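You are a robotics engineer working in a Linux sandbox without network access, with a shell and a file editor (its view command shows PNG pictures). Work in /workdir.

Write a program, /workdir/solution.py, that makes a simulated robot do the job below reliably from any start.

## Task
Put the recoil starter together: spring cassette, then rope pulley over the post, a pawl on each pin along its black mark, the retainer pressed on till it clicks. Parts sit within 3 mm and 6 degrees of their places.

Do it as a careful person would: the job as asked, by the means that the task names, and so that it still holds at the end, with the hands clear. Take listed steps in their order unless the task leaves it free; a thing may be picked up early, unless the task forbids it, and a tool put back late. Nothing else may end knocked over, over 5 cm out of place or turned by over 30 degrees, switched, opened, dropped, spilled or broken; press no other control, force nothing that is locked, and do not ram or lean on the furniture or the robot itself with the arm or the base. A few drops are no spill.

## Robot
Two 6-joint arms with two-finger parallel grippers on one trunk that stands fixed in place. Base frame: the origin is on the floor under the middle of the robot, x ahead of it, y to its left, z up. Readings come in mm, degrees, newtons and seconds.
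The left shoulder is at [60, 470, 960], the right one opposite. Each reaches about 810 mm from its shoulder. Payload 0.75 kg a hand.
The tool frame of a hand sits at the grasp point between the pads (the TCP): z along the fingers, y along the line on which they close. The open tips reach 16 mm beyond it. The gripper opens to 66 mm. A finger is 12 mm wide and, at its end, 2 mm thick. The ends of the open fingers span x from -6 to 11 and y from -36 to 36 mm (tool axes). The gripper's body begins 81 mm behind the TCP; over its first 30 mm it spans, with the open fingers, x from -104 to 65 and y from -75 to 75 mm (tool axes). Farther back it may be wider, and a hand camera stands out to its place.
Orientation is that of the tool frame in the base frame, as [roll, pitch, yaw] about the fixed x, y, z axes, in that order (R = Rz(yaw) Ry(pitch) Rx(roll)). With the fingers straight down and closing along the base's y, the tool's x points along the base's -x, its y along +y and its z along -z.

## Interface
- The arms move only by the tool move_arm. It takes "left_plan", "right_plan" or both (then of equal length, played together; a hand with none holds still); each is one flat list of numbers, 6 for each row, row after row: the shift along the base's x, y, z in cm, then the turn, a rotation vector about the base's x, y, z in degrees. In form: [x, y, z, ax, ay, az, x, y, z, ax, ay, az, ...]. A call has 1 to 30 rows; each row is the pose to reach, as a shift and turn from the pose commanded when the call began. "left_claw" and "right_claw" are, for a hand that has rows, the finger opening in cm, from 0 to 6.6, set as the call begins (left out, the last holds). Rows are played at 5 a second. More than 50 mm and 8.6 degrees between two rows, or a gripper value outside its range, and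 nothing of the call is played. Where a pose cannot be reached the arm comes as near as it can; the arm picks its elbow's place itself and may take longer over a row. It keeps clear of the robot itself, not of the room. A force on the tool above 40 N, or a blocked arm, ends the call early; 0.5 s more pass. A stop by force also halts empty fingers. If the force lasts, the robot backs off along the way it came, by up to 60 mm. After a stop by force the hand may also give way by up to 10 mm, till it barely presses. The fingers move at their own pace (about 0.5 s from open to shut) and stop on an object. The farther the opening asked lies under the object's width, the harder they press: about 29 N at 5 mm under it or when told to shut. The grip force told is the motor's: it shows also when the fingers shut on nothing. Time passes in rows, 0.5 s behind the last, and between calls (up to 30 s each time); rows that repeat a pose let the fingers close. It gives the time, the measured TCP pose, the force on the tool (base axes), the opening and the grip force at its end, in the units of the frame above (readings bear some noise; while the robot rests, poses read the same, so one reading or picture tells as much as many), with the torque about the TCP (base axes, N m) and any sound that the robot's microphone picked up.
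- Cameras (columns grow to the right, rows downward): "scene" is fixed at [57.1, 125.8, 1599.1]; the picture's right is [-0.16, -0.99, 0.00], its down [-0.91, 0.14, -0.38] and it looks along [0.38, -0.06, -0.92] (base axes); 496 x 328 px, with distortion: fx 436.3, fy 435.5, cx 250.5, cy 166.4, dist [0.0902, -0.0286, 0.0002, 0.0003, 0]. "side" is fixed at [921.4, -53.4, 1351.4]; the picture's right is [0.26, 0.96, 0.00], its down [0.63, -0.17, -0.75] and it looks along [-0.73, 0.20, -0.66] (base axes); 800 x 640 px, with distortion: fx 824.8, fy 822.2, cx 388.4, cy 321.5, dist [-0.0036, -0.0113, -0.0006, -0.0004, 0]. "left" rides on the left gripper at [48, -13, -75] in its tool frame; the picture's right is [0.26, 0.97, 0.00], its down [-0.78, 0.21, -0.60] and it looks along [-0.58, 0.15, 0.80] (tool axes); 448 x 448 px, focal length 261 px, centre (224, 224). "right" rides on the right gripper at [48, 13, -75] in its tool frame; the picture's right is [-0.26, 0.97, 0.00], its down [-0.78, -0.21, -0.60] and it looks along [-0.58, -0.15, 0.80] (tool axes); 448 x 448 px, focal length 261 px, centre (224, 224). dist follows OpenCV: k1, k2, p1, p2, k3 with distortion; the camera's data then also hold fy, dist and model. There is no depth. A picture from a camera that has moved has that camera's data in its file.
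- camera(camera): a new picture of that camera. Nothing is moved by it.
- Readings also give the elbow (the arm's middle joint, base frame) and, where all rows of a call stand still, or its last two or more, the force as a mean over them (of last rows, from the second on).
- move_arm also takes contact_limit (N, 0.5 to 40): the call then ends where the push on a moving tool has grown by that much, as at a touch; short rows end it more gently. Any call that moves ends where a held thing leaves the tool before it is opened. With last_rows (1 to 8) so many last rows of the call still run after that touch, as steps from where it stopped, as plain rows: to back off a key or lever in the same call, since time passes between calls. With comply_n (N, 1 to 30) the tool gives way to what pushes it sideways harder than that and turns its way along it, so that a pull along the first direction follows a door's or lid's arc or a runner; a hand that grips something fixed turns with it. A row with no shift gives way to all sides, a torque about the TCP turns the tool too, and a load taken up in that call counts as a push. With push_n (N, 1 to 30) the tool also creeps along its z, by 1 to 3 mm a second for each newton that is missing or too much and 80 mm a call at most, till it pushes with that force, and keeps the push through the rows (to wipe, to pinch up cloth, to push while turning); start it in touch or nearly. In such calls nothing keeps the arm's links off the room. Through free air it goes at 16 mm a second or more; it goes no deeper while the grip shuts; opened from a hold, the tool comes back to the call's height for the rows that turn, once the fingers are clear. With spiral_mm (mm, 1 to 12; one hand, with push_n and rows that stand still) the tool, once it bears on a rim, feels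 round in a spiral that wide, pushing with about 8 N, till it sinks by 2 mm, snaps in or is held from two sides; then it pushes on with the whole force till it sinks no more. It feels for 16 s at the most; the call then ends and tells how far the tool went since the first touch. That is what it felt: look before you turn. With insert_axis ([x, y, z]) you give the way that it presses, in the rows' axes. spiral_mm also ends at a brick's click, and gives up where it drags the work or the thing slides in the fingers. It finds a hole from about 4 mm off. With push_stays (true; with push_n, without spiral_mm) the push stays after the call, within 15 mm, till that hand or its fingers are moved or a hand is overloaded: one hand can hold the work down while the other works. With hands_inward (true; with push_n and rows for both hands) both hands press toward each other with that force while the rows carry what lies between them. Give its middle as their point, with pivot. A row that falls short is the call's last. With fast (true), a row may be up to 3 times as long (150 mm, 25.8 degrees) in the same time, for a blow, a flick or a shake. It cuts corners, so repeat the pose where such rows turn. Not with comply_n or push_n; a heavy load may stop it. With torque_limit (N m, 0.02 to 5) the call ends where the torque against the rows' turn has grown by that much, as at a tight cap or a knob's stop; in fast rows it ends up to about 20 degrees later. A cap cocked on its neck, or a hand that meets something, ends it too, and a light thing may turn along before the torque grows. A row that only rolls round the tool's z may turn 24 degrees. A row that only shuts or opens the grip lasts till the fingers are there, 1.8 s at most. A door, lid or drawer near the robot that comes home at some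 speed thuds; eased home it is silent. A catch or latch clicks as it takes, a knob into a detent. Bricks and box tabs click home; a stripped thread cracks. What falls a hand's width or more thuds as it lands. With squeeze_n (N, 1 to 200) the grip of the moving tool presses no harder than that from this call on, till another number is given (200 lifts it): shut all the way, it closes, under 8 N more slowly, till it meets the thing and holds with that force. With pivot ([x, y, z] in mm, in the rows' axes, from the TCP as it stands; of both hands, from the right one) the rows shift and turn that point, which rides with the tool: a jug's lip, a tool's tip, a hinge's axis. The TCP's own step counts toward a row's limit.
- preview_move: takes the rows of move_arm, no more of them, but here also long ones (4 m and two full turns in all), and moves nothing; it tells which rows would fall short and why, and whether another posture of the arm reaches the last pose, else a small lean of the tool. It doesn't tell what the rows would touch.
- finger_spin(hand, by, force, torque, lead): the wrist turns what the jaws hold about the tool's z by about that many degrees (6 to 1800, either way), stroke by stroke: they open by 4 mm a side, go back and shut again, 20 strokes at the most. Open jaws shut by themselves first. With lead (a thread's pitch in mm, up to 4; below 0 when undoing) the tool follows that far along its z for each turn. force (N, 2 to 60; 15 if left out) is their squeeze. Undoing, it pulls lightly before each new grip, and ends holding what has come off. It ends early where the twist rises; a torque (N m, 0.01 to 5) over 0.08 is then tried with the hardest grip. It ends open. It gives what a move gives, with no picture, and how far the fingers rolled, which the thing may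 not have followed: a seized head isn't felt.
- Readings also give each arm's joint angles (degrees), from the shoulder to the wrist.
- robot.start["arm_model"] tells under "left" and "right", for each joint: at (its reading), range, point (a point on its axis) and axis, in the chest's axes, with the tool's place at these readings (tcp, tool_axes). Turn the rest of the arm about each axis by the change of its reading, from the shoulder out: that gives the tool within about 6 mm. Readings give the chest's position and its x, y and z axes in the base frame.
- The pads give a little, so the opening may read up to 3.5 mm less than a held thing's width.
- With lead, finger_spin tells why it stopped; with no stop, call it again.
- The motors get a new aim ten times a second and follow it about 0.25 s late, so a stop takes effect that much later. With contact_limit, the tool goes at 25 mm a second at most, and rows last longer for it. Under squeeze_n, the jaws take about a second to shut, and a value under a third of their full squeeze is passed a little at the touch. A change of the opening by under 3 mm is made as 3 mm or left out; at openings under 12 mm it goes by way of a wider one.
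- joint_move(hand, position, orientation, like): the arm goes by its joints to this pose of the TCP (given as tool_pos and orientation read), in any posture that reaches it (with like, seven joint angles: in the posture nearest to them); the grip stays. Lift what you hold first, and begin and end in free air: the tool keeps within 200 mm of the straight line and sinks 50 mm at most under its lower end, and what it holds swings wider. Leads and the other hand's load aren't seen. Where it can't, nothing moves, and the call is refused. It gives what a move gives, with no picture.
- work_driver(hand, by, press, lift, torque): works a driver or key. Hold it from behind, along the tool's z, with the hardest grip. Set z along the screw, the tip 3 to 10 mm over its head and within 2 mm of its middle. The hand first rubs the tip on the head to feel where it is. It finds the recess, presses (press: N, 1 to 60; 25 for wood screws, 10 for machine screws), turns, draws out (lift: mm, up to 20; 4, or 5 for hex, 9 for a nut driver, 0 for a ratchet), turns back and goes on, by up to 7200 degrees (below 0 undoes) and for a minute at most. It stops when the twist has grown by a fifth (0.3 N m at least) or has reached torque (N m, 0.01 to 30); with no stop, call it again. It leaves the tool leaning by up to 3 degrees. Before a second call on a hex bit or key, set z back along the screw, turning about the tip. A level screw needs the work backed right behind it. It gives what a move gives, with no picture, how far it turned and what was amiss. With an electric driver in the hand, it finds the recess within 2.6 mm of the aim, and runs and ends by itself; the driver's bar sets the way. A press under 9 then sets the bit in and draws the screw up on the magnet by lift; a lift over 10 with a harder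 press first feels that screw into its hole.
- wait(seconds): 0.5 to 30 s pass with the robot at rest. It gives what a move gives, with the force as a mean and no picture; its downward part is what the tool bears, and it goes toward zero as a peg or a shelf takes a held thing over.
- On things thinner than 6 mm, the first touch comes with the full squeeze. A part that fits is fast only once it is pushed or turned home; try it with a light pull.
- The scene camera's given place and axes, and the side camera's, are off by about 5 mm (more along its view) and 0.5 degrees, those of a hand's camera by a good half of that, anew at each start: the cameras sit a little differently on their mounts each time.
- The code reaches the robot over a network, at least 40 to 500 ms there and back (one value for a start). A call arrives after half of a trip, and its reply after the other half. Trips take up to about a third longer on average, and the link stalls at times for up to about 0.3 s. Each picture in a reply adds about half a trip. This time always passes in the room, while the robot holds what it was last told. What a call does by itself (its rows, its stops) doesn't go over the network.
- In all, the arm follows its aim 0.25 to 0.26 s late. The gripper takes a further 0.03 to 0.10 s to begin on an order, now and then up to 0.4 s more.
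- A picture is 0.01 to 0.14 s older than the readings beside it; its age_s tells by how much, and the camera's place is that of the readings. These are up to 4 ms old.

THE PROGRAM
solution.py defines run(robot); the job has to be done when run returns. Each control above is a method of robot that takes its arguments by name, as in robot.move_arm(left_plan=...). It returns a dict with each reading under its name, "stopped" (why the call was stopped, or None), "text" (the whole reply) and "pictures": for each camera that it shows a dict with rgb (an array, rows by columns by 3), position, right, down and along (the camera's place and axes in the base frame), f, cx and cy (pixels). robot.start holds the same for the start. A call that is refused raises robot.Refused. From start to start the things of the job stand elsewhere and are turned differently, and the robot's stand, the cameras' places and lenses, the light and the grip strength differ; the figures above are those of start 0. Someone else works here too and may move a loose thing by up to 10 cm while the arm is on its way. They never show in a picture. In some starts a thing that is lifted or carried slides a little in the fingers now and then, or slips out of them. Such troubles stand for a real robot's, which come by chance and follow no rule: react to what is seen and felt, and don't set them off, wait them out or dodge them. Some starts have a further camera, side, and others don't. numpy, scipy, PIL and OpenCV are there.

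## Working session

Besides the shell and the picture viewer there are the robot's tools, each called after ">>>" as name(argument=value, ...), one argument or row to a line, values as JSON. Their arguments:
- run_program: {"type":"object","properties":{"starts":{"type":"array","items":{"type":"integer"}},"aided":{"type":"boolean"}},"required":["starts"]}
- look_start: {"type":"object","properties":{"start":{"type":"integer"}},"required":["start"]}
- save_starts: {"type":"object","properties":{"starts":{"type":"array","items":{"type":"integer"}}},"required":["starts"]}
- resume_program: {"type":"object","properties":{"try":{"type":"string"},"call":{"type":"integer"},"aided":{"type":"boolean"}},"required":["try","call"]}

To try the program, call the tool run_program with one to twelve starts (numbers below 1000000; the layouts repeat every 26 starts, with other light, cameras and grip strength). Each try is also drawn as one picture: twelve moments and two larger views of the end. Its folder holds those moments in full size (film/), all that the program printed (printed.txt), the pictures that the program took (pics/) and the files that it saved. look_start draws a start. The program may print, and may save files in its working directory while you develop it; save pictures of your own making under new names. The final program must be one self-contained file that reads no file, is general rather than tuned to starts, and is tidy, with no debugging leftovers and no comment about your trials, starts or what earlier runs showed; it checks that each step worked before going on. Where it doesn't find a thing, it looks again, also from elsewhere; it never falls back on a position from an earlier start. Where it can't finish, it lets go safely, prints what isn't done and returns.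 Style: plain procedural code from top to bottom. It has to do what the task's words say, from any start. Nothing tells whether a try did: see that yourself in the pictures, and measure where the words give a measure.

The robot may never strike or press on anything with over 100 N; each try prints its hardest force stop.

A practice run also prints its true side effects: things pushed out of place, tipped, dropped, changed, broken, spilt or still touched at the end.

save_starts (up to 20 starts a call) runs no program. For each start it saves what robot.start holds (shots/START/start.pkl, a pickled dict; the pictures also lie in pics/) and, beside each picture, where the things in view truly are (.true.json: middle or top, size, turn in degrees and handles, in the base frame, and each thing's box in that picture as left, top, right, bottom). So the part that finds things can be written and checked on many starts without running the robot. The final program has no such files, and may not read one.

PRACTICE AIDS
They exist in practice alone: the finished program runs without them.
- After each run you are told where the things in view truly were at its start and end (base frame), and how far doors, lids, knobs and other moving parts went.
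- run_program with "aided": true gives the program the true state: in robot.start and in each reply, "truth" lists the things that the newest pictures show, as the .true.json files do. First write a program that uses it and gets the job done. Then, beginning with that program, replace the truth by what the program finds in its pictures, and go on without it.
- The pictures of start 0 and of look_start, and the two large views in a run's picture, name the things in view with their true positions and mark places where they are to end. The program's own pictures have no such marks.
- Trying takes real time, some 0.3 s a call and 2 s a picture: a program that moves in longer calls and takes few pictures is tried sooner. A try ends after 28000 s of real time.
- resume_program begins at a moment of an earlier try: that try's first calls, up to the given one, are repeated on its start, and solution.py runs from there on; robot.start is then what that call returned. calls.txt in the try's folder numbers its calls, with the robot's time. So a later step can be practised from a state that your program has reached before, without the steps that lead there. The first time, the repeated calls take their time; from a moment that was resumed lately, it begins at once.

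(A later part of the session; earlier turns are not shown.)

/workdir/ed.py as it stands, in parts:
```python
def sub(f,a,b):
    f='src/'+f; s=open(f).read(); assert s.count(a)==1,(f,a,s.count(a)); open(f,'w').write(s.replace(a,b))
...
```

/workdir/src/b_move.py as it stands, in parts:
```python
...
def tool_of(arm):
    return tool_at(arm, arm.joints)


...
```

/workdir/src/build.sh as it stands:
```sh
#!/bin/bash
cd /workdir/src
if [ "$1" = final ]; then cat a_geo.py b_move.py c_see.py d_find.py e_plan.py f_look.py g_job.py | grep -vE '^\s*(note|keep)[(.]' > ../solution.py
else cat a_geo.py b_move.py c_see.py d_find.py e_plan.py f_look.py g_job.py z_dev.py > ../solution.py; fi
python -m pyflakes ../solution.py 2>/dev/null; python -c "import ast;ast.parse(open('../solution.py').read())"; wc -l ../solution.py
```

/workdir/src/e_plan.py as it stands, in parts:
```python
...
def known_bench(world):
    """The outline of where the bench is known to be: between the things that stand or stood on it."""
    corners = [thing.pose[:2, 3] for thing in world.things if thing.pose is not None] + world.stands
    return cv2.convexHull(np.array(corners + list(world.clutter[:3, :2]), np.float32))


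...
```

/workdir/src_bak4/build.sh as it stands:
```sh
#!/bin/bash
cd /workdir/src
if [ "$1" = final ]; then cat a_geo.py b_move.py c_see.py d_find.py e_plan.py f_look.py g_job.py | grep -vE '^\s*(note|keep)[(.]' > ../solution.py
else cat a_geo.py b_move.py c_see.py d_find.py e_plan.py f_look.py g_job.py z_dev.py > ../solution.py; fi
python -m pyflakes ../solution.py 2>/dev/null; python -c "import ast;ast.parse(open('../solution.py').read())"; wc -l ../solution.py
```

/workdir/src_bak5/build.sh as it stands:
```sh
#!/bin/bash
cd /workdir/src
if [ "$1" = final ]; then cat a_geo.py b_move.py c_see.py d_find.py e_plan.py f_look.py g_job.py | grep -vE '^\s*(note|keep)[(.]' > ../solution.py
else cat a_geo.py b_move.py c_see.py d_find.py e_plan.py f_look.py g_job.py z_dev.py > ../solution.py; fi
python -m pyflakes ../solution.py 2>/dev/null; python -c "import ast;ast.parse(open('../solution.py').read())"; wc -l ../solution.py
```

>>> run_program(
  starts=[116,117,118,119,120,121,122,123,124,125,126,127],
)

```text
start 116: the program crashed; ended at 0 s after 0 calls; force stops 0; side effects: none; picture: runs/043_start116/film.png
truly, at the start (base frame, mm): starter housing middle [499.0, -124.0, 729.0], turned 38.0 degrees; spring cassette middle [435.0, 223.0, 707.0], turned 137.0 degrees; rope pulley middle [377.0, 97.0, 718.0], turned 124.0 degrees; starter pawl middle [553.0, 131.0, 706.0], turned 101.0 degrees; starter pawl middle [528.0, 76.0, 706.0], turned 129.0 degrees; retainer middle [572.0, -29.0, 709.0], turned 37.0 degrees; fuel bottle cap middle [530.0, 318.0, 886.0], turned -45.0 degrees; fuel bottle middle [530.0, 318.0, 797.0], turned -45.0 degrees; funnel middle [643.0, 233.0, 752.0], turned -45.0 degrees
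truly, at the end (base frame, mm): starter housing middle [499.0, -124.0, 729.0], turned 38.0 degrees; spring cassette middle [435.0, 223.0, 707.0], turned 137.0 degrees; rope pulley middle [377.0, 97.0, 718.0], turned 124.0 degrees; starter pawl middle [553.0, 131.0, 706.0], turned 101.0 degrees; starter pawl middle [528.0, 76.0, 706.0], turned 129.0 degrees; retainer middle [572.0, -29.0, 709.0], turned 37.0 degrees; fuel bottle cap middle [530.0, 318.0, 886.0], turned -45.0 degrees; fuel bottle middle [530.0, 318.0, 797.0], turned -45.0 degrees; funnel middle [643.0, 233.0, 752.0], turned -45.0 degrees
Traceback (most recent call last):
  File "solution.py", line 1875, in run
    _run(Counted(robot))
    ~~~~^^^^^^^^^^^^^^^^
  File "solution.py", line 1780, in run
    if attempt(install, world, to_do(world)[0]):
       ~~~~~~~^^^^^^^^^^^^^^^^^^^^^^^^^^^^^^^^^
  File "solution.py", line 36, in attempt
    step(*arguments)
    ~~~~^^^^^^^^^^^^
  File "solution.py", line 1838, in install
    _install(world, kind)
    ~~~~~~~~^^^^^^^^^^^^^
  File "solution.py", line 1744, in install
    find_housing(world)
    ~~~~~~~~~~~~^^^^^^^
  File "solution.py", line 1100, in find_housing
    survey(world)
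    ~~~~~~^^^^^^^
  File "solution.py", line 954, in survey
    park(world, arm)
    ~~~~^^^^^^^^^^^^
  File "solution.py", line 859, in park
    travel(world, arm, pose((380, out * 580, 1080), 0, 180))
    ~~~~~~^^^^^^^^^^^^^^^^^^^^^^^^^^^^^^^^^^^^^^^^^^^^^^^^^^
  File "solution.py", line 824, in travel
    start, bench = tool_of(arm), known_bench(world)
                                 ~~~~~~~~~~~^^^^^^^
  File "solution.py", line 786, in known_bench
    return cv2.convexHull(np.array(corners + list(world.clutter[:3, :2]), np.float32))
           ~~~~~~~~~~~~~~^^^^^^^^^^^^^^^^^^^^^^^^^^^^^^^^^^^^^^^^^^^^^^^^^^^^^^^^^^^^^
cv2.error: OpenCV(4.12.0) /io/opencv/modules/imgproc/src/convhull.cpp:143: error: (-215:Assertion failed) total >= 0 && (depth == CV_32F || depth == CV_32S) in function 'convexHull'

start 117: the program crashed; ended at 0 s after 0 calls; force stops 0; side effects: none; picture: runs/043_start117/film.png
truly, at the start (base frame, mm): starter housing middle [455.0, 186.0, 729.0], turned -45.0 degrees; spring cassette middle [433.0, 359.0, 707.0], turned 103.0 degrees; rope pulley middle [343.0, 277.0, 718.0], turned 123.0 degrees; starter pawl middle [547.0, 146.0, 706.0], turned 43.0 degrees; starter pawl middle [456.0, -58.0, 706.0], turned 129.0 degrees; retainer middle [452.0, 20.0, 709.0], turned -52.0 degrees; fuel bottle cap middle [460.0, 460.0, 886.0], turned -45.0 degrees; fuel bottle middle [460.0, 460.0, 797.0], turned -45.0 degrees; funnel middle [573.0, 375.0, 752.0], turned -45.0 degrees; parts scale tare button middle [629.0, 565.0, 721.0], slid to -0.0 (shut 0.0, open 2.0); hose clips carton middle [651.0, 219.0, 737.0], turned -31.0 degrees; index card middle [460.0, 742.0, 703.0], turned -39.0 degrees; parts scale middle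 [651.0, 665.0, 711.0], turned -45.0 degrees
truly, at the end (base frame, mm): starter housing middle [455.0, 186.0, 729.0], turned -45.0 degrees; spring cassette middle [433.0, 359.0, 707.0], turned 103.0 degrees; rope pulley middle [343.0, 277.0, 718.0], turned 123.0 degrees; starter pawl middle [547.0, 146.0, 706.0], turned 43.0 degrees; starter pawl middle [456.0, -58.0, 706.0], turned 129.0 degrees; retainer middle [452.0, 20.0, 709.0], turned -52.0 degrees; fuel bottle cap middle [460.0, 460.0, 886.0], turned -45.0 degrees; fuel bottle middle [460.0, 460.0, 797.0], turned -45.0 degrees; funnel middle [573.0, 375.0, 752.0], turned -45.0 degrees; parts scale tare button middle [629.0, 565.0, 721.0], slid to -0.0 (shut 0.0, open 2.0); hose clips carton middle [651.0, 219.0, 737.0], turned -31.0 degrees; index card middle [460.0, 742.0, 703.0], turned -39.0 degrees; parts scale middle [651.0, 665.0, 711.0], turned -45.0 degrees
truly, parts that move: parts scale tare button slides from 0 (shut) to 2 (open) mm: -0 at the start, -0 to -0 on the way, -0 at the end
Traceback (most recent call last):
  File "solution.py", line 1875, in run
    _run(Counted(robot))
    ~~~~^^^^^^^^^^^^^^^^
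  File "solution.py", line 1780, in run
    if attempt(install, world, to_do(world)[0]):
       ~~~~~~~^^^^^^^^^^^^^^^^^^^^^^^^^^^^^^^^^
  File "solution.py", line 36, in attempt
    step(*arguments)
    ~~~~^^^^^^^^^^^^
  File "solution.py", line 1838, in install
    _install(world, kind)
    ~~~~~~~~^^^^^^^^^^^^^
  File "solution.py", line 1744, in install
    find_housing(world)
    ~~~~~~~~~~~~^^^^^^^
  File "solution.py", line 1100, in find_housing
    survey(world)
    ~~~~~~^^^^^^^
  File "solution.py", line 954, in survey
    park(world, arm)
    ~~~~^^^^^^^^^^^^
  File "solution.py", line 859, in park
    travel(world, arm, pose((380, out * 580, 1080), 0, 180))
    ~~~~~~^^^^^^^^^^^^^^^^^^^^^^^^^^^^^^^^^^^^^^^^^^^^^^^^^^
  File "solution.py", line 824, in travel
    start, bench = tool_of(arm), known_bench(world)
                                 ~~~~~~~~~~~^^^^^^^
  File "solution.py", line 786, in known_bench
    return cv2.convexHull(np.array(corners + list(world.clutter[:3, :2]), np.float32))
           ~~~~~~~~~~~~~~^^^^^^^^^^^^^^^^^^^^^^^^^^^^^^^^^^^^^^^^^^^^^^^^^^^^^^^^^^^^^
cv2.error: OpenCV(4.12.0) /io/opencv/modules/imgproc/src/convhull.cpp:143: error: (-215:Assertion failed) total >= 0 && (depth == CV_32F || depth == CV_32S) in function 'convexHull'

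start 118: the program crashed; ended at 0 s after 0 calls; force stops 0; side effects: none; picture: runs/043_start118/film.png
truly, at the start (base frame, mm): starter housing middle [402.0, -50.0, 729.0], turned 32.0 degrees; spring cassette middle [437.0, 129.0, 707.0], turned -6.0 degrees; rope pulley middle [309.0, 160.0, 718.0], turned -51.0 degrees; starter pawl middle [559.0, -58.0, 706.0], turned 132.0 degrees; starter pawl middle [513.0, 53.0, 706.0], turned -77.0 degrees; retainer middle [466.0, -193.0, 709.0], turned 112.0 degrees; fuel bottle cap middle [460.0, 318.0, 886.0], turned -45.0 degrees; fuel bottle middle [460.0, 318.0, 797.0], turned -45.0 degrees; funnel middle [573.0, 233.0, 752.0], turned -45.0 degrees; hose clips carton middle [651.0, 78.0, 737.0], turned -31.0 degrees; parts scale tare button middle [629.0, 424.0, 721.0], slid to -0.0 (shut 0.0, open 2.0)
truly, at the end (base frame, mm): starter housing middle [402.0, -50.0, 729.0], turned 32.0 degrees; spring cassette middle [437.0, 129.0, 707.0], turned -6.0 degrees; rope pulley middle [309.0, 160.0, 718.0], turned -51.0 degrees; starter pawl middle [559.0, -58.0, 706.0], turned 132.0 degrees; starter pawl middle [513.0, 53.0, 706.0], turned -77.0 degrees; retainer middle [466.0, -193.0, 709.0], turned 112.0 degrees; fuel bottle cap middle [460.0, 318.0, 886.0], turned -45.0 degrees; fuel bottle middle [460.0, 318.0, 797.0], turned -45.0 degrees; funnel middle [573.0, 233.0, 752.0], turned -45.0 degrees; hose clips carton middle [651.0, 78.0, 737.0], turned -31.0 degrees; parts scale tare button middle [629.0, 424.0, 721.0], slid to -0.0 (shut 0.0, open 2.0)
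truly, parts that move: parts scale tare button slides from 0 (shut) to 2 (open) mm: -0 at the start, -0 to -0 on the way, -0 at the end
Traceback (most recent call last):
  File "solution.py", line 1875, in run
    _run(Counted(robot))
    ~~~~^^^^^^^^^^^^^^^^
  File "solution.py", line 1780, in run
    if attempt(install, world, to_do(world)[0]):
       ~~~~~~~^^^^^^^^^^^^^^^^^^^^^^^^^^^^^^^^^
  File "solution.py", line 36, in attempt
    step(*arguments)
    ~~~~^^^^^^^^^^^^
  File "solution.py", line 1838, in install
    _install(world, kind)
    ~~~~~~~~^^^^^^^^^^^^^
  File "solution.py", line 1744, in install
    find_housing(world)
    ~~~~~~~~~~~~^^^^^^^
  File "solution.py", line 1100, in find_housing
    survey(world)
    ~~~~~~^^^^^^^
  File "solution.py", line 954, in survey
    park(world, arm)
    ~~~~^^^^^^^^^^^^
  File "solution.py", line 859, in park
    travel(world, arm, pose((380, out * 580, 1080), 0, 180))
    ~~~~~~^^^^^^^^^^^^^^^^^^^^^^^^^^^^^^^^^^^^^^^^^^^^^^^^^^
  File "solution.py", line 824, in travel
    start, bench = tool_of(arm), known_bench(world)
                                 ~~~~~~~~~~~^^^^^^^
  File "solution.py", line 786, in known_bench
    return cv2.convexHull(np.array(corners + list(world.clutter[:3, :2]), np.float32))
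           ~~~~~~~~~~~~~~^^^^^^^^^^^^^^^^^^^^^^^^^^^^^^^^^^^^^^^^^^^^^^^^^^^^^^^^^^^^^
cv2.error: OpenCV(4.12.0) /io/opencv/modules/imgproc/src/convhull.cpp:143: error: (-215:Assertion failed) total >= 0 && (depth == CV_32F || depth == CV_32S) in function 'convexHull'

start 119: the program crashed; ended at 0 s after 0 calls; force stops 0; side effects: none; picture: runs/043_start119/film.png
truly, at the start (base frame, mm): starter housing middle [403.0, -40.0, 729.0], turned -90.0 degrees; spring cassette middle [468.0, 128.0, 707.0], turned -77.0 degrees; rope pulley middle [269.0, 71.0, 718.0], turned 91.0 degrees; starter pawl middle [409.0, -144.0, 706.0], turned -41.0 degrees; starter pawl middle [529.0, 47.0, 706.0], turned -173.0 degrees; retainer middle [261.0, -68.0, 709.0], turned 137.0 degrees; hose clips carton middle [565.0, -155.0, 737.0], turned -76.0 degrees; fuel bottle cap middle [600.0, 150.0, 886.0], turned -90.0 degrees; funnel middle [620.0, 10.0, 752.0], turned -90.0 degrees; fuel bottle middle [600.0, 150.0, 797.0], turned -90.0 degrees
truly, at the end (base frame, mm): starter housing middle [403.0, -40.0, 729.0], turned -90.0 degrees; spring cassette middle [468.0, 128.0, 707.0], turned -77.0 degrees; rope pulley middle [269.0, 71.0, 718.0], turned 91.0 degrees; starter pawl middle [409.0, -144.0, 706.0], turned -41.0 degrees; starter pawl middle [529.0, 47.0, 706.0], turned -173.0 degrees; retainer middle [261.0, -68.0, 709.0], turned 137.0 degrees; hose clips carton middle [565.0, -155.0, 737.0], turned -76.0 degrees; fuel bottle cap middle [600.0, 150.0, 886.0], turned -90.0 degrees; funnel middle [620.0, 10.0, 752.0], turned -90.0 degrees; fuel bottle middle [600.0, 150.0, 797.0], turned -90.0 degrees
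Traceback (most recent call last):
  File "solution.py", line 1875, in run
    _run(Counted(robot))
    ~~~~^^^^^^^^^^^^^^^^
  File "solution.py", line 1780, in run
    if attempt(install, world, to_do(world)[0]):
       ~~~~~~~^^^^^^^^^^^^^^^^^^^^^^^^^^^^^^^^^
  File "solution.py", line 36, in attempt
    step(*arguments)
    ~~~~^^^^^^^^^^^^
  File "solution.py", line 1838, in install
    _install(world, kind)
    ~~~~~~~~^^^^^^^^^^^^^
  File "solution.py", line 1744, in install
    find_housing(world)
    ~~~~~~~~~~~~^^^^^^^
  File "solution.py", line 1100, in find_housing
    survey(world)
    ~~~~~~^^^^^^^
  File "solution.py", line 954, in survey
    park(world, arm)
    ~~~~^^^^^^^^^^^^
  File "solution.py", line 859, in park
    travel(world, arm, pose((380, out * 580, 1080), 0, 180))
    ~~~~~~^^^^^^^^^^^^^^^^^^^^^^^^^^^^^^^^^^^^^^^^^^^^^^^^^^
  File "solution.py", line 824, in travel
    start, bench = tool_of(arm), known_bench(world)
                                 ~~~~~~~~~~~^^^^^^^
  File "solution.py", line 786, in known_bench
    return cv2.convexHull(np.array(corners + list(world.clutter[:3, :2]), np.float32))
           ~~~~~~~~~~~~~~^^^^^^^^^^^^^^^^^^^^^^^^^^^^^^^^^^^^^^^^^^^^^^^^^^^^^^^^^^^^^
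cv2.error: OpenCV(4.12.0) /io/opencv/modules/imgproc/src/convhull.cpp:143: error: (-215:Assertion failed) total >= 0 && (depth == CV_32F || depth == CV_32S) in function 'convexHull'

start 120: the program crashed; ended at 0 s after 0 calls; force stops 0; side effects: none; picture: runs/043_start120/film.png
truly, at the start (base frame, mm): starter housing middle [444.0, 116.0, 729.0], turned -46.0 degrees; spring cassette middle [233.0, 141.0, 707.0], turned -94.0 degrees; rope pulley middle [380.0, -25.0, 718.0], turned -58.0 degrees; starter pawl middle [346.0, 245.0, 706.0], turned 161.0 degrees; starter pawl middle [500.0, 17.0, 706.0], turned 107.0 degrees; retainer middle [565.0, 62.0, 709.0], turned -123.0 degrees; fuel bottle cap middle [460.0, 389.0, 886.0], turned -45.0 degrees; fuel bottle middle [460.0, 389.0, 797.0], turned -45.0 degrees; funnel middle [573.0, 304.0, 752.0], turned -45.0 degrees; hose clips carton middle [651.0, 148.0, 737.0], turned -31.0 degrees; parts scale tare button middle [629.0, 494.0, 721.0], slid to -0.0 (shut 0.0, open 2.0); measuring jug middle [813.0, 361.0, 774.0], turned 55.0 degrees; parts scale middle [651.0, 594.0, 711.0], turned -45.0 degrees; index card middle [460.0, 672.0, 703.0], turned -39.0 degrees
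truly, at the end (base frame, mm): starter housing middle [444.0, 116.0, 729.0], turned -46.0 degrees; spring cassette middle [233.0, 141.0, 707.0], turned -94.0 degrees; rope pulley middle [380.0, -25.0, 718.0], turned -58.0 degrees; starter pawl middle [346.0, 245.0, 706.0], turned 161.0 degrees; starter pawl middle [500.0, 17.0, 706.0], turned 107.0 degrees; retainer middle [565.0, 62.0, 709.0], turned -123.0 degrees; fuel bottle cap middle [460.0, 389.0, 886.0], turned -45.0 degrees; fuel bottle middle [460.0, 389.0, 797.0], turned -45.0 degrees; funnel middle [573.0, 304.0, 752.0], turned -45.0 degrees; hose clips carton middle [651.0, 148.0, 737.0], turned -31.0 degrees; parts scale tare button middle [629.0, 494.0, 721.0], slid to -0.0 (shut 0.0, open 2.0); measuring jug middle [813.0, 361.0, 774.0], turned 55.0 degrees; parts scale middle [651.0, 594.0, 711.0], turned -45.0 degrees; index card middle [460.0, 672.0, 703.0], turned -39.0 degrees
truly, parts that move: parts scale tare button slides from 0 (shut) to 2 (open) mm: -0 at the start, -0 to -0 on the way, -0 at the end
Traceback (most recent call last):
  File "solution.py", line 1875, in run
    _run(Counted(robot))
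    ~~~~^^^^^^^^^^^^^^^^
  File "solution.py", line 1780, in run
    if attempt(install, world, to_do(world)[0]):
       ~~~~~~~^^^^^^^^^^^^^^^^^^^^^^^^^^^^^^^^^
  File "solution.py", line 36, in attempt
    step(*arguments)
    ~~~~^^^^^^^^^^^^
  File "solution.py", line 1838, in install
    _install(world, kind)
    ~~~~~~~~^^^^^^^^^^^^^
  File "solution.py", line 1744, in install
    find_housing(world)
    ~~~~~~~~~~~~^^^^^^^
  File "solution.py", line 1100, in find_housing
    survey(world)
    ~~~~~~^^^^^^^
  File "solution.py", line 954, in survey
    park(world, arm)
    ~~~~^^^^^^^^^^^^
  File "solution.py", line 859, in park
    travel(world, arm, pose((380, out * 580, 1080), 0, 180))
    ~~~~~~^^^^^^^^^^^^^^^^^^^^^^^^^^^^^^^^^^^^^^^^^^^^^^^^^^
  File "solution.py", line 824, in travel
    start, bench = tool_of(arm), known_bench(world)
                                 ~~~~~~~~~~~^^^^^^^
  File "solution.py", line 786, in known_bench
    return cv2.convexHull(np.array(corners + list(world.clutter[:3, :2]), np.float32))
           ~~~~~~~~~~~~~~^^^^^^^^^^^^^^^^^^^^^^^^^^^^^^^^^^^^^^^^^^^^^^^^^^^^^^^^^^^^^
cv2.error: OpenCV(4.12.0) /io/opencv/modules/imgproc/src/convhull.cpp:143: error: (-215:Assertion failed) total >= 0 && (depth == CV_32F || depth == CV_32S) in function 'convexHull'

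start 121: the program crashed; ended at 0 s after 0 calls; force stops 0; side effects: none; picture: runs/043_start121/film.png
truly, at the start (base frame, mm): starter housing middle [499.0, 3.0, 729.0], turned -132.0 degrees; spring cassette middle [336.0, 215.0, 707.0], turned 85.0 degrees; rope pulley middle [389.0, 119.0, 718.0], turned -45.0 degrees; starter pawl middle [382.0, -100.0, 706.0], turned 41.0 degrees; starter pawl middle [501.0, -136.0, 706.0], turned -175.0 degrees; retainer middle [621.0, -62.0, 709.0], turned -146.0 degrees; fuel bottle cap middle [460.0, 318.0, 886.0], turned -45.0 degrees; fuel bottle middle [460.0, 318.0, 797.0], turned -45.0 degrees; funnel middle [573.0, 233.0, 752.0], turned -45.0 degrees; hose clips carton middle [651.0, 78.0, 737.0], turned -31.0 degrees; parts scale tare button middle [629.0, 424.0, 721.0], slid to -0.0 (shut 0.0, open 2.0)
truly, at the end (base frame, mm): starter housing middle [499.0, 3.0, 729.0], turned -132.0 degrees; spring cassette middle [336.0, 215.0, 707.0], turned 85.0 degrees; rope pulley middle [389.0, 119.0, 718.0], turned -45.0 degrees; starter pawl middle [382.0, -100.0, 706.0], turned 41.0 degrees; starter pawl middle [501.0, -136.0, 706.0], turned -175.0 degrees; retainer middle [621.0, -62.0, 709.0], turned -146.0 degrees; fuel bottle cap middle [460.0, 318.0, 886.0], turned -45.0 degrees; fuel bottle middle [460.0, 318.0, 797.0], turned -45.0 degrees; funnel middle [573.0, 233.0, 752.0], turned -45.0 degrees; hose clips carton middle [651.0, 78.0, 737.0], turned -31.0 degrees; parts scale tare button middle [629.0, 424.0, 721.0], slid to -0.0 (shut 0.0, open 2.0)
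truly, parts that move: parts scale tare button slides from 0 (shut) to 2 (open) mm: -0 at the start, -0 to -0 on the way, -0 at the end
Traceback (most recent call last):
  File "solution.py", line 1875, in run
    _run(Counted(robot))
    ~~~~^^^^^^^^^^^^^^^^
  File "solution.py", line 1780, in run
    if attempt(install, world, to_do(world)[0]):
       ~~~~~~~^^^^^^^^^^^^^^^^^^^^^^^^^^^^^^^^^
  File "solution.py", line 36, in attempt
    step(*arguments)
    ~~~~^^^^^^^^^^^^
  File "solution.py", line 1838, in install
    _install(world, kind)
    ~~~~~~~~^^^^^^^^^^^^^
  File "solution.py", line 1744, in install
    find_housing(world)
    ~~~~~~~~~~~~^^^^^^^
  File "solution.py", line 1100, in find_housing
    survey(world)
    ~~~~~~^^^^^^^
  File "solution.py", line 954, in survey
    park(world, arm)
    ~~~~^^^^^^^^^^^^
  File "solution.py", line 859, in park
    travel(world, arm, pose((380, out * 580, 1080), 0, 180))
    ~~~~~~^^^^^^^^^^^^^^^^^^^^^^^^^^^^^^^^^^^^^^^^^^^^^^^^^^
  File "solution.py", line 824, in travel
    start, bench = tool_of(arm), known_bench(world)
                                 ~~~~~~~~~~~^^^^^^^
  File "solution.py", line 786, in known_bench
    return cv2.convexHull(np.array(corners + list(world.clutter[:3, :2]), np.float32))
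           ~~~~~~~~~~~~~~^^^^^^^^^^^^^^^^^^^^^^^^^^^^^^^^^^^^^^^^^^^^^^^^^^^^^^^^^^^^^
cv2.error: OpenCV(4.12.0) /io/opencv/modules/imgproc/src/convhull.cpp:143: error: (-215:Assertion failed) total >= 0 && (depth == CV_32F || depth == CV_32S) in function 'convexHull'

start 122: the program crashed; ended at 0 s after 0 calls; force stops 0; side effects: none; picture: runs/043_start122/film.png
truly, at the start (base frame, mm): starter housing middle [490.0, 80.0, 729.0], turned -45.0 degrees; spring cassette middle [388.0, 253.0, 707.0], turned -135.0 degrees; rope pulley middle [331.0, 172.0, 718.0], turned -24.0 degrees; starter pawl middle [481.0, -142.0, 706.0], turned -95.0 degrees; starter pawl middle [267.0, 55.0, 706.0], turned -104.0 degrees; retainer middle [365.0, 16.0, 709.0], turned -17.0 degrees; fuel bottle cap middle [495.0, 354.0, 886.0], turned -45.0 degrees; fuel bottle middle [495.0, 354.0, 797.0], turned -45.0 degrees; funnel middle [608.0, 269.0, 752.0], turned -45.0 degrees; hose clips carton middle [686.0, 113.0, 737.0], turned -31.0 degrees; parts scale tare button middle [664.0, 459.0, 721.0], slid to -0.0 (shut 0.0, open 2.0); index card middle [495.0, 636.0, 703.0], turned -39.0 degrees
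truly, at the end (base frame, mm): starter housing middle [490.0, 80.0, 729.0], turned -45.0 degrees; spring cassette middle [388.0, 253.0, 707.0], turned -135.0 degrees; rope pulley middle [331.0, 172.0, 718.0], turned -24.0 degrees; starter pawl middle [481.0, -142.0, 706.0], turned -95.0 degrees; starter pawl middle [267.0, 55.0, 706.0], turned -104.0 degrees; retainer middle [365.0, 16.0, 709.0], turned -17.0 degrees; fuel bottle cap middle [495.0, 354.0, 886.0], turned -45.0 degrees; fuel bottle middle [495.0, 354.0, 797.0], turned -45.0 degrees; funnel middle [608.0, 269.0, 752.0], turned -45.0 degrees; hose clips carton middle [686.0, 113.0, 737.0], turned -31.0 degrees; parts scale tare button middle [664.0, 459.0, 721.0], slid to -0.0 (shut 0.0, open 2.0); index card middle [495.0, 636.0, 703.0], turned -39.0 degrees
truly, parts that move: parts scale tare button slides from 0 (shut) to 2 (open) mm: -0 at the start, -0 to -0 on the way, -0 at the end
Traceback (most recent call last):
  File "solution.py", line 1875, in run
    _run(Counted(robot))
    ~~~~^^^^^^^^^^^^^^^^
  File "solution.py", line 1780, in run
    if attempt(install, world, to_do(world)[0]):
       ~~~~~~~^^^^^^^^^^^^^^^^^^^^^^^^^^^^^^^^^
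  File "solution.py", line 36, in attempt
    step(*arguments)
    ~~~~^^^^^^^^^^^^
  File "solution.py", line 1838, in install
    _install(world, kind)
    ~~~~~~~~^^^^^^^^^^^^^
  File "solution.py", line 1744, in install
    find_housing(world)
    ~~~~~~~~~~~~^^^^^^^
  File "solution.py", line 1100, in find_housing
    survey(world)
    ~~~~~~^^^^^^^
  File "solution.py", line 954, in survey
    park(world, arm)
    ~~~~^^^^^^^^^^^^
  File "solution.py", line 859, in park
    travel(world, arm, pose((380, out * 580, 1080), 0, 180))
    ~~~~~~^^^^^^^^^^^^^^^^^^^^^^^^^^^^^^^^^^^^^^^^^^^^^^^^^^
  File "solution.py", line 824, in travel
    start, bench = tool_of(arm), known_bench(world)
                                 ~~~~~~~~~~~^^^^^^^
  File "solution.py", line 786, in known_bench
    return cv2.convexHull(np.array(corners + list(world.clutter[:3, :2]), np.float32))
           ~~~~~~~~~~~~~~^^^^^^^^^^^^^^^^^^^^^^^^^^^^^^^^^^^^^^^^^^^^^^^^^^^^^^^^^^^^^
cv2.error: OpenCV(4.12.0) /io/opencv/modules/imgproc/src/convhull.cpp:143: error: (-215:Assertion failed) total >= 0 && (depth == CV_32F || depth == CV_32S) in function 'convexHull'

start 123: the program crashed; ended at 0 s after 0 calls; force stops 0; side effects: none; picture: runs/043_start123/film.png
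truly, at the start (base frame, mm): starter housing middle [435.0, 108.0, 729.0], turned -59.0 degrees; spring cassette middle [591.0, 54.0, 707.0], turned -47.0 degrees; rope pulley middle [270.0, 317.0, 718.0], turned -132.0 degrees; starter pawl middle [378.0, -15.0, 706.0], turned 22.0 degrees; starter pawl middle [419.0, -76.0, 706.0], turned -125.0 degrees; retainer middle [579.0, -30.0, 709.0], turned -44.0 degrees; fuel bottle cap middle [460.0, 389.0, 886.0], turned -45.0 degrees; fuel bottle middle [460.0, 389.0, 797.0], turned -45.0 degrees; funnel middle [573.0, 304.0, 752.0], turned -45.0 degrees; hose clips carton middle [651.0, 148.0, 737.0], turned -31.0 degrees; parts scale tare button middle [629.0, 494.0, 721.0], slid to -0.0 (shut 0.0, open 2.0)
truly, at the end (base frame, mm): starter housing middle [435.0, 108.0, 729.0], turned -59.0 degrees; spring cassette middle [591.0, 54.0, 707.0], turned -47.0 degrees; rope pulley middle [270.0, 317.0, 718.0], turned -132.0 degrees; starter pawl middle [378.0, -15.0, 706.0], turned 22.0 degrees; starter pawl middle [419.0, -76.0, 706.0], turned -125.0 degrees; retainer middle [579.0, -30.0, 709.0], turned -44.0 degrees; fuel bottle cap middle [460.0, 389.0, 886.0], turned -45.0 degrees; fuel bottle middle [460.0, 389.0, 797.0], turned -45.0 degrees; funnel middle [573.0, 304.0, 752.0], turned -45.0 degrees; hose clips carton middle [651.0, 148.0, 737.0], turned -31.0 degrees; parts scale tare button middle [629.0, 494.0, 721.0], slid to -0.0 (shut 0.0, open 2.0)
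truly, parts that move: parts scale tare button slides from 0 (shut) to 2 (open) mm: -0 at the start, -0 to -0 on the way, -0 at the end
Traceback (most recent call last):
  File "solution.py", line 1875, in run
    _run(Counted(robot))
    ~~~~^^^^^^^^^^^^^^^^
  File "solution.py", line 1780, in run
    if attempt(install, world, to_do(world)[0]):
       ~~~~~~~^^^^^^^^^^^^^^^^^^^^^^^^^^^^^^^^^
  File "solution.py", line 36, in attempt
    step(*arguments)
    ~~~~^^^^^^^^^^^^
  File "solution.py", line 1838, in install
    _install(world, kind)
    ~~~~~~~~^^^^^^^^^^^^^
  File "solution.py", line 1744, in install
    find_housing(world)
    ~~~~~~~~~~~~^^^^^^^
  File "solution.py", line 1100, in find_housing
    survey(world)
    ~~~~~~^^^^^^^
  File "solution.py", line 954, in survey
    park(world, arm)
    ~~~~^^^^^^^^^^^^
  File "solution.py", line 859, in park
    travel(world, arm, pose((380, out * 580, 1080), 0, 180))
    ~~~~~~^^^^^^^^^^^^^^^^^^^^^^^^^^^^^^^^^^^^^^^^^^^^^^^^^^
  File "solution.py", line 824, in travel
    start, bench = tool_of(arm), known_bench(world)
                                 ~~~~~~~~~~~^^^^^^^
  File "solution.py", line 786, in known_bench
    return cv2.convexHull(np.array(corners + list(world.clutter[:3, :2]), np.float32))
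           ~~~~~~~~~~~~~~^^^^^^^^^^^^^^^^^^^^^^^^^^^^^^^^^^^^^^^^^^^^^^^^^^^^^^^^^^^^^
cv2.error: OpenCV(4.12.0) /io/opencv/modules/imgproc/src/convhull.cpp:143: error: (-215:Assertion failed) total >= 0 && (depth == CV_32F || depth == CV_32S) in function 'convexHull'

start 124: the program crashed; ended at 0 s after 0 calls; force stops 0; side effects: none; picture: runs/043_start124/film.png
truly, at the start (base frame, mm): starter housing middle [444.0, 28.0, 729.0], turned 20.0 degrees; spring cassette middle [342.0, 284.0, 707.0], turned 145.0 degrees; rope pulley middle [285.0, 136.0, 718.0], turned 43.0 degrees; starter pawl middle [390.0, 213.0, 706.0], turned 150.0 degrees; starter pawl middle [266.0, 0.0, 706.0], turned -36.0 degrees; retainer middle [411.0, -137.0, 709.0], turned -145.0 degrees; fuel bottle cap middle [424.0, 354.0, 886.0], turned -45.0 degrees; fuel bottle middle [424.0, 354.0, 797.0], turned -45.0 degrees; funnel middle [537.0, 269.0, 752.0], turned -45.0 degrees; hose clips carton middle [615.0, 113.0, 737.0], turned -31.0 degrees; parts scale tare button middle [593.0, 459.0, 721.0], slid to -0.0 (shut 0.0, open 2.0); measuring jug middle [778.0, 325.0, 774.0], turned 55.0 degrees
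truly, at the end (base frame, mm): starter housing middle [444.0, 28.0, 729.0], turned 20.0 degrees; spring cassette middle [342.0, 284.0, 707.0], turned 145.0 degrees; rope pulley middle [285.0, 136.0, 718.0], turned 43.0 degrees; starter pawl middle [390.0, 213.0, 706.0], turned 150.0 degrees; starter pawl middle [266.0, 0.0, 706.0], turned -36.0 degrees; retainer middle [411.0, -137.0, 709.0], turned -145.0 degrees; fuel bottle cap middle [424.0, 354.0, 886.0], turned -45.0 degrees; fuel bottle middle [424.0, 354.0, 797.0], turned -45.0 degrees; funnel middle [537.0, 269.0, 752.0], turned -45.0 degrees; hose clips carton middle [615.0, 113.0, 737.0], turned -31.0 degrees; parts scale tare button middle [593.0, 459.0, 721.0], slid to -0.0 (shut 0.0, open 2.0); measuring jug middle [778.0, 325.0, 774.0], turned 55.0 degrees
truly, parts that move: parts scale tare button slides from 0 (shut) to 2 (open) mm: -0 at the start, -0 to -0 on the way, -0 at the end
Traceback (most recent call last):
  File "solution.py", line 1875, in run
    _run(Counted(robot))
    ~~~~^^^^^^^^^^^^^^^^
  File "solution.py", line 1780, in run
    if attempt(install, world, to_do(world)[0]):
       ~~~~~~~^^^^^^^^^^^^^^^^^^^^^^^^^^^^^^^^^
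  File "solution.py", line 36, in attempt
    step(*arguments)
    ~~~~^^^^^^^^^^^^
  File "solution.py", line 1838, in install
    _install(world, kind)
    ~~~~~~~~^^^^^^^^^^^^^
  File "solution.py", line 1744, in install
    find_housing(world)
    ~~~~~~~~~~~~^^^^^^^
  File "solution.py", line 1100, in find_housing
    survey(world)
    ~~~~~~^^^^^^^
  File "solution.py", line 954, in survey
    park(world, arm)
    ~~~~^^^^^^^^^^^^
  File "solution.py", line 859, in park
    travel(world, arm, pose((380, out * 580, 1080), 0, 180))
    ~~~~~~^^^^^^^^^^^^^^^^^^^^^^^^^^^^^^^^^^^^^^^^^^^^^^^^^^
  File "solution.py", line 824, in travel
    start, bench = tool_of(arm), known_bench(world)
                                 ~~~~~~~~~~~^^^^^^^
  File "solution.py", line 786, in known_bench
    return cv2.convexHull(np.array(corners + list(world.clutter[:3, :2]), np.float32))
           ~~~~~~~~~~~~~~^^^^^^^^^^^^^^^^^^^^^^^^^^^^^^^^^^^^^^^^^^^^^^^^^^^^^^^^^^^^^
cv2.error: OpenCV(4.12.0) /io/opencv/modules/imgproc/src/convhull.cpp:143: error: (-215:Assertion failed) total >= 0 && (depth == CV_32F || depth == CV_32S) in function 'convexHull'

start 125: the program crashed; ended at 0 s after 0 calls; force stops 0; side effects: none; picture: runs/043_start125/film.png
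truly, at the start (base frame, mm): starter housing middle [502.0, 143.0, 729.0], turned -44.0 degrees; spring cassette middle [339.0, 145.0, 707.0], turned 70.0 degrees; rope pulley middle [453.0, -25.0, 718.0], turned 61.0 degrees; starter pawl middle [556.0, 19.0, 706.0], turned 141.0 degrees; starter pawl middle [550.0, 58.0, 706.0], turned 119.0 degrees; retainer middle [404.0, 284.0, 709.0], turned 173.0 degrees; fuel bottle cap middle [495.0, 424.0, 886.0], turned -45.0 degrees; fuel bottle middle [495.0, 424.0, 797.0], turned -45.0 degrees; funnel middle [608.0, 339.0, 752.0], turned -45.0 degrees; hose clips carton middle [686.0, 184.0, 737.0], turned -31.0 degrees
truly, at the end (base frame, mm): starter housing middle [502.0, 143.0, 729.0], turned -44.0 degrees; spring cassette middle [339.0, 145.0, 707.0], turned 70.0 degrees; rope pulley middle [453.0, -25.0, 718.0], turned 61.0 degrees; starter pawl middle [556.0, 19.0, 706.0], turned 141.0 degrees; starter pawl middle [550.0, 58.0, 706.0], turned 119.0 degrees; retainer middle [404.0, 284.0, 709.0], turned 173.0 degrees; fuel bottle cap middle [495.0, 424.0, 886.0], turned -45.0 degrees; fuel bottle middle [495.0, 424.0, 797.0], turned -45.0 degrees; funnel middle [608.0, 339.0, 752.0], turned -45.0 degrees; hose clips carton middle [686.0, 184.0, 737.0], turned -31.0 degrees
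Traceback (most recent call last):
  File "solution.py", line 1875, in run
    _run(Counted(robot))
    ~~~~^^^^^^^^^^^^^^^^
  File "solution.py", line 1780, in run
    if attempt(install, world, to_do(world)[0]):
       ~~~~~~~^^^^^^^^^^^^^^^^^^^^^^^^^^^^^^^^^
  File "solution.py", line 36, in attempt
    step(*arguments)
    ~~~~^^^^^^^^^^^^
  File "solution.py", line 1838, in install
    _install(world, kind)
    ~~~~~~~~^^^^^^^^^^^^^
  File "solution.py", line 1744, in install
    find_housing(world)
    ~~~~~~~~~~~~^^^^^^^
  File "solution.py", line 1100, in find_housing
    survey(world)
    ~~~~~~^^^^^^^
  File "solution.py", line 954, in survey
    park(world, arm)
    ~~~~^^^^^^^^^^^^
  File "solution.py", line 859, in park
    travel(world, arm, pose((380, out * 580, 1080), 0, 180))
    ~~~~~~^^^^^^^^^^^^^^^^^^^^^^^^^^^^^^^^^^^^^^^^^^^^^^^^^^
  File "solution.py", line 824, in travel
    start, bench = tool_of(arm), known_bench(world)
                                 ~~~~~~~~~~~^^^^^^^
  File "solution.py", line 786, in known_bench
    return cv2.convexHull(np.array(corners + list(world.clutter[:3, :2]), np.float32))
           ~~~~~~~~~~~~~~^^^^^^^^^^^^^^^^^^^^^^^^^^^^^^^^^^^^^^^^^^^^^^^^^^^^^^^^^^^^^
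cv2.error: OpenCV(4.12.0) /io/opencv/modules/imgproc/src/convhull.cpp:143: error: (-215:Assertion failed) total >= 0 && (depth == CV_32F || depth == CV_32S) in function 'convexHull'

start 126: the program crashed; ended at 0 s after 0 calls; force stops 0; side effects: none; picture: runs/043_start126/film.png
truly, at the start (base frame, mm): starter housing middle [429.0, 52.0, 729.0], turned -49.0 degrees; spring cassette middle [316.0, 272.0, 707.0], turned 40.0 degrees; rope pulley middle [353.0, 162.0, 718.0], turned -59.0 degrees; starter pawl middle [329.0, -12.0, 706.0], turned 38.0 degrees; starter pawl middle [560.0, 22.0, 706.0], turned 61.0 degrees; retainer middle [434.0, -127.0, 709.0], turned 166.0 degrees; fuel bottle cap middle [424.0, 354.0, 886.0], turned -45.0 degrees; fuel bottle middle [424.0, 354.0, 797.0], turned -45.0 degrees; funnel middle [537.0, 269.0, 752.0], turned -45.0 degrees; parts scale tare button middle [593.0, 459.0, 721.0], slid to -0.0 (shut 0.0, open 2.0); hose clips carton middle [615.0, 113.0, 737.0], turned -31.0 degrees; parts scale middle [615.0, 559.0, 711.0], turned -45.0 degrees; measuring jug middle [778.0, 325.0, 774.0], turned 55.0 degrees; index card middle [424.0, 636.0, 703.0], turned -39.0 degrees
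truly, at the end (base frame, mm): starter housing middle [429.0, 52.0, 729.0], turned -49.0 degrees; spring cassette middle [316.0, 272.0, 707.0], turned 40.0 degrees; rope pulley middle [353.0, 162.0, 718.0], turned -59.0 degrees; starter pawl middle [329.0, -12.0, 706.0], turned 38.0 degrees; starter pawl middle [560.0, 22.0, 706.0], turned 61.0 degrees; retainer middle [434.0, -127.0, 709.0], turned 166.0 degrees; fuel bottle cap middle [424.0, 354.0, 886.0], turned -45.0 degrees; fuel bottle middle [424.0, 354.0, 797.0], turned -45.0 degrees; funnel middle [537.0, 269.0, 752.0], turned -45.0 degrees; parts scale tare button middle [593.0, 459.0, 721.0], slid to -0.0 (shut 0.0, open 2.0); hose clips carton middle [615.0, 113.0, 737.0], turned -31.0 degrees; parts scale middle [615.0, 559.0, 711.0], turned -45.0 degrees; measuring jug middle [778.0, 325.0, 774.0], turned 55.0 degrees; index card middle [424.0, 636.0, 703.0], turned -39.0 degrees
truly, parts that move: parts scale tare button slides from 0 (shut) to 2 (open) mm: -0 at the start, -0 to -0 on the way, -0 at the end
Traceback (most recent call last):
  File "solution.py", line 1875, in run
    _run(Counted(robot))
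    ~~~~^^^^^^^^^^^^^^^^
  File "solution.py", line 1780, in run
    if attempt(install, world, to_do(world)[0]):
       ~~~~~~~^^^^^^^^^^^^^^^^^^^^^^^^^^^^^^^^^
  File "solution.py", line 36, in attempt
    step(*arguments)
    ~~~~^^^^^^^^^^^^
  File "solution.py", line 1838, in install
    _install(world, kind)
    ~~~~~~~~^^^^^^^^^^^^^
  File "solution.py", line 1744, in install
    find_housing(world)
    ~~~~~~~~~~~~^^^^^^^
  File "solution.py", line 1100, in find_housing
    survey(world)
    ~~~~~~^^^^^^^
  File "solution.py", line 954, in survey
    park(world, arm)
    ~~~~^^^^^^^^^^^^
  File "solution.py", line 859, in park
    travel(world, arm, pose((380, out * 580, 1080), 0, 180))
    ~~~~~~^^^^^^^^^^^^^^^^^^^^^^^^^^^^^^^^^^^^^^^^^^^^^^^^^^
  File "solution.py", line 824, in travel
    start, bench = tool_of(arm), known_bench(world)
                                 ~~~~~~~~~~~^^^^^^^
  File "solution.py", line 786, in known_bench
    return cv2.convexHull(np.array(corners + list(world.clutter[:3, :2]), np.float32))
           ~~~~~~~~~~~~~~^^^^^^^^^^^^^^^^^^^^^^^^^^^^^^^^^^^^^^^^^^^^^^^^^^^^^^^^^^^^^
cv2.error: OpenCV(4.12.0) /io/opencv/modules/imgproc/src/convhull.cpp:143: error: (-215:Assertion failed) total >= 0 && (depth == CV_32F || depth == CV_32S) in function 'convexHull'

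start 127: the program crashed; ended at 0 s after 0 calls; force stops 0; side effects: none; picture: runs/043_start127/film.png
truly, at the start (base frame, mm): starter housing middle [455.0, 45.0, 729.0], turned -45.0 degrees; spring cassette middle [421.0, 215.0, 707.0], turned -107.0 degrees; rope pulley middle [260.0, 97.0, 718.0], turned 33.0 degrees; starter pawl middle [489.0, 169.0, 706.0], turned -86.0 degrees; starter pawl middle [547.0, -11.0, 706.0], turned -22.0 degrees; retainer middle [414.0, -125.0, 709.0], turned 94.0 degrees; fuel bottle cap middle [460.0, 318.0, 886.0], turned -45.0 degrees; fuel bottle middle [460.0, 318.0, 797.0], turned -45.0 degrees; funnel middle [573.0, 233.0, 752.0], turned -45.0 degrees; hose clips carton middle [651.0, 78.0, 737.0], turned -31.0 degrees
truly, at the end (base frame, mm): starter housing middle [455.0, 45.0, 729.0], turned -45.0 degrees; spring cassette middle [421.0, 215.0, 707.0], turned -107.0 degrees; rope pulley middle [260.0, 97.0, 718.0], turned 33.0 degrees; starter pawl middle [489.0, 169.0, 706.0], turned -86.0 degrees; starter pawl middle [547.0, -11.0, 706.0], turned -22.0 degrees; retainer middle [414.0, -125.0, 709.0], turned 94.0 degrees; fuel bottle cap middle [460.0, 318.0, 886.0], turned -45.0 degrees; fuel bottle middle [460.0, 318.0, 797.0], turned -45.0 degrees; funnel middle [573.0, 233.0, 752.0], turned -45.0 degrees; hose clips carton middle [651.0, 78.0, 737.0], turned -31.0 degrees
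Traceback (most recent call last):
  File "solution.py", line 1875, in run
    _run(Counted(robot))
    ~~~~^^^^^^^^^^^^^^^^
  File "solution.py", line 1780, in run
    if attempt(install, world, to_do(world)[0]):
       ~~~~~~~^^^^^^^^^^^^^^^^^^^^^^^^^^^^^^^^^
  File "solution.py", line 36, in attempt
    step(*arguments)
    ~~~~^^^^^^^^^^^^
  File "solution.py", line 1838, in install
    _install(world, kind)
    ~~~~~~~~^^^^^^^^^^^^^
  File "solution.py", line 1744, in install
    find_housing(world)
    ~~~~~~~~~~~~^^^^^^^
  File "solution.py", line 1100, in find_housing
    survey(world)
    ~~~~~~^^^^^^^
  File "solution.py", line 954, in survey
    park(world, arm)
    ~~~~^^^^^^^^^^^^
  File "solution.py", line 859, in park
    travel(world, arm, pose((380, out * 580, 1080), 0, 180))
    ~~~~~~^^^^^^^^^^^^^^^^^^^^^^^^^^^^^^^^^^^^^^^^^^^^^^^^^^
  File "solution.py", line 824, in travel
    start, bench = tool_of(arm), known_bench(world)
                                 ~~~~~~~~~~~^^^^^^^
  File "solution.py", line 786, in known_bench
    return cv2.convexHull(np.array(corners + list(world.clutter[:3, :2]), np.float32))
           ~~~~~~~~~~~~~~^^^^^^^^^^^^^^^^^^^^^^^^^^^^^^^^^^^^^^^^^^^^^^^^^^^^^^^^^^^^^
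cv2.error: OpenCV(4.12.0) /io/opencv/modules/imgproc/src/convhull.cpp:143: error: (-215:Assertion failed) total >= 0 && (depth == CV_32F || depth == CV_32S) in function 'convexHull'
```

```bash
cd /workdir && cat > _e.py <<'EOF'
from ed import *
sub('e_plan.py','''    start, bench = tool_of(arm), known_bench(world)
''','''    start, bench = tool_of(arm), arm.grasp and known_bench(world)
''')
EOF
cat ed.py; python _e.py && src/build.sh
```

```text
def sub(f,a,b):
    f='src/'+f; s=open(f).read(); assert s.count(a)==1,(f,a,s.count(a)); open(f,'w').write(s.replace(a,b))
def func(f,name,new):
    import re
    f='src/'+f; s=open(f).read()
    m=re.search(r'^def '+name+r'\(.*?(?=^\S|\Z)',s[:],re.S|re.M)
    a=m.start(); rest=s[a+4:]
    n=re.search(r'\n\n\n|\n*\Z',rest)
    b=a+4+n.start()
    s=s[:a]+new.strip('\n')+s[b:] if new.strip() else s[:a]+s[b+3:]
    open(f,'w').write(s)
1880 ../solution.py
```

>>> run_program(
  starts=[142],
)

```text
start 142: the program ran to its end; ended at 569 s after 331 calls; force stops 0; side effects: none; picture: runs/044_start142/film.png
truly, at the start (base frame, mm): starter housing middle [499.0, -124.0, 729.0], turned 38.0 degrees; spring cassette middle [435.0, 223.0, 707.0], turned 137.0 degrees; rope pulley middle [377.0, 97.0, 718.0], turned 124.0 degrees; starter pawl middle [553.0, 131.0, 706.0], turned 101.0 degrees; starter pawl middle [528.0, 76.0, 706.0], turned 129.0 degrees; retainer middle [572.0, -29.0, 709.0], turned 37.0 degrees; fuel bottle cap middle [530.0, 318.0, 886.0], turned -45.0 degrees; fuel bottle middle [530.0, 318.0, 797.0], turned -45.0 degrees; funnel middle [643.0, 233.0, 752.0], turned -45.0 degrees
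truly, at the end (base frame, mm): starter housing middle [501.0, -121.0, 729.0], turned 40.0 degrees; spring cassette middle [508.0, -128.0, 711.0], turned 53.0 degrees; rope pulley middle [508.0, -128.0, 732.0], turned 100.0 degrees; starter pawl middle [498.0, -114.0, 743.0], turned 111.0 degrees; starter pawl middle [517.0, -142.0, 743.0], turned -67.0 degrees; retainer middle [508.0, -129.0, 756.0], turned 51.0 degrees; fuel bottle cap middle [530.0, 318.0, 886.0], turned -45.0 degrees; index card middle [530.0, 601.0, 703.0], turned -39.0 degrees; fuel bottle middle [530.0, 318.0, 797.0], turned -45.0 degrees
truly, parts that move: parts scale tare button slides from 0 (shut) to 2 (open) mm: -0 at the start, -0 to -0 on the way, -0 at the end
The starter is assembled.
```

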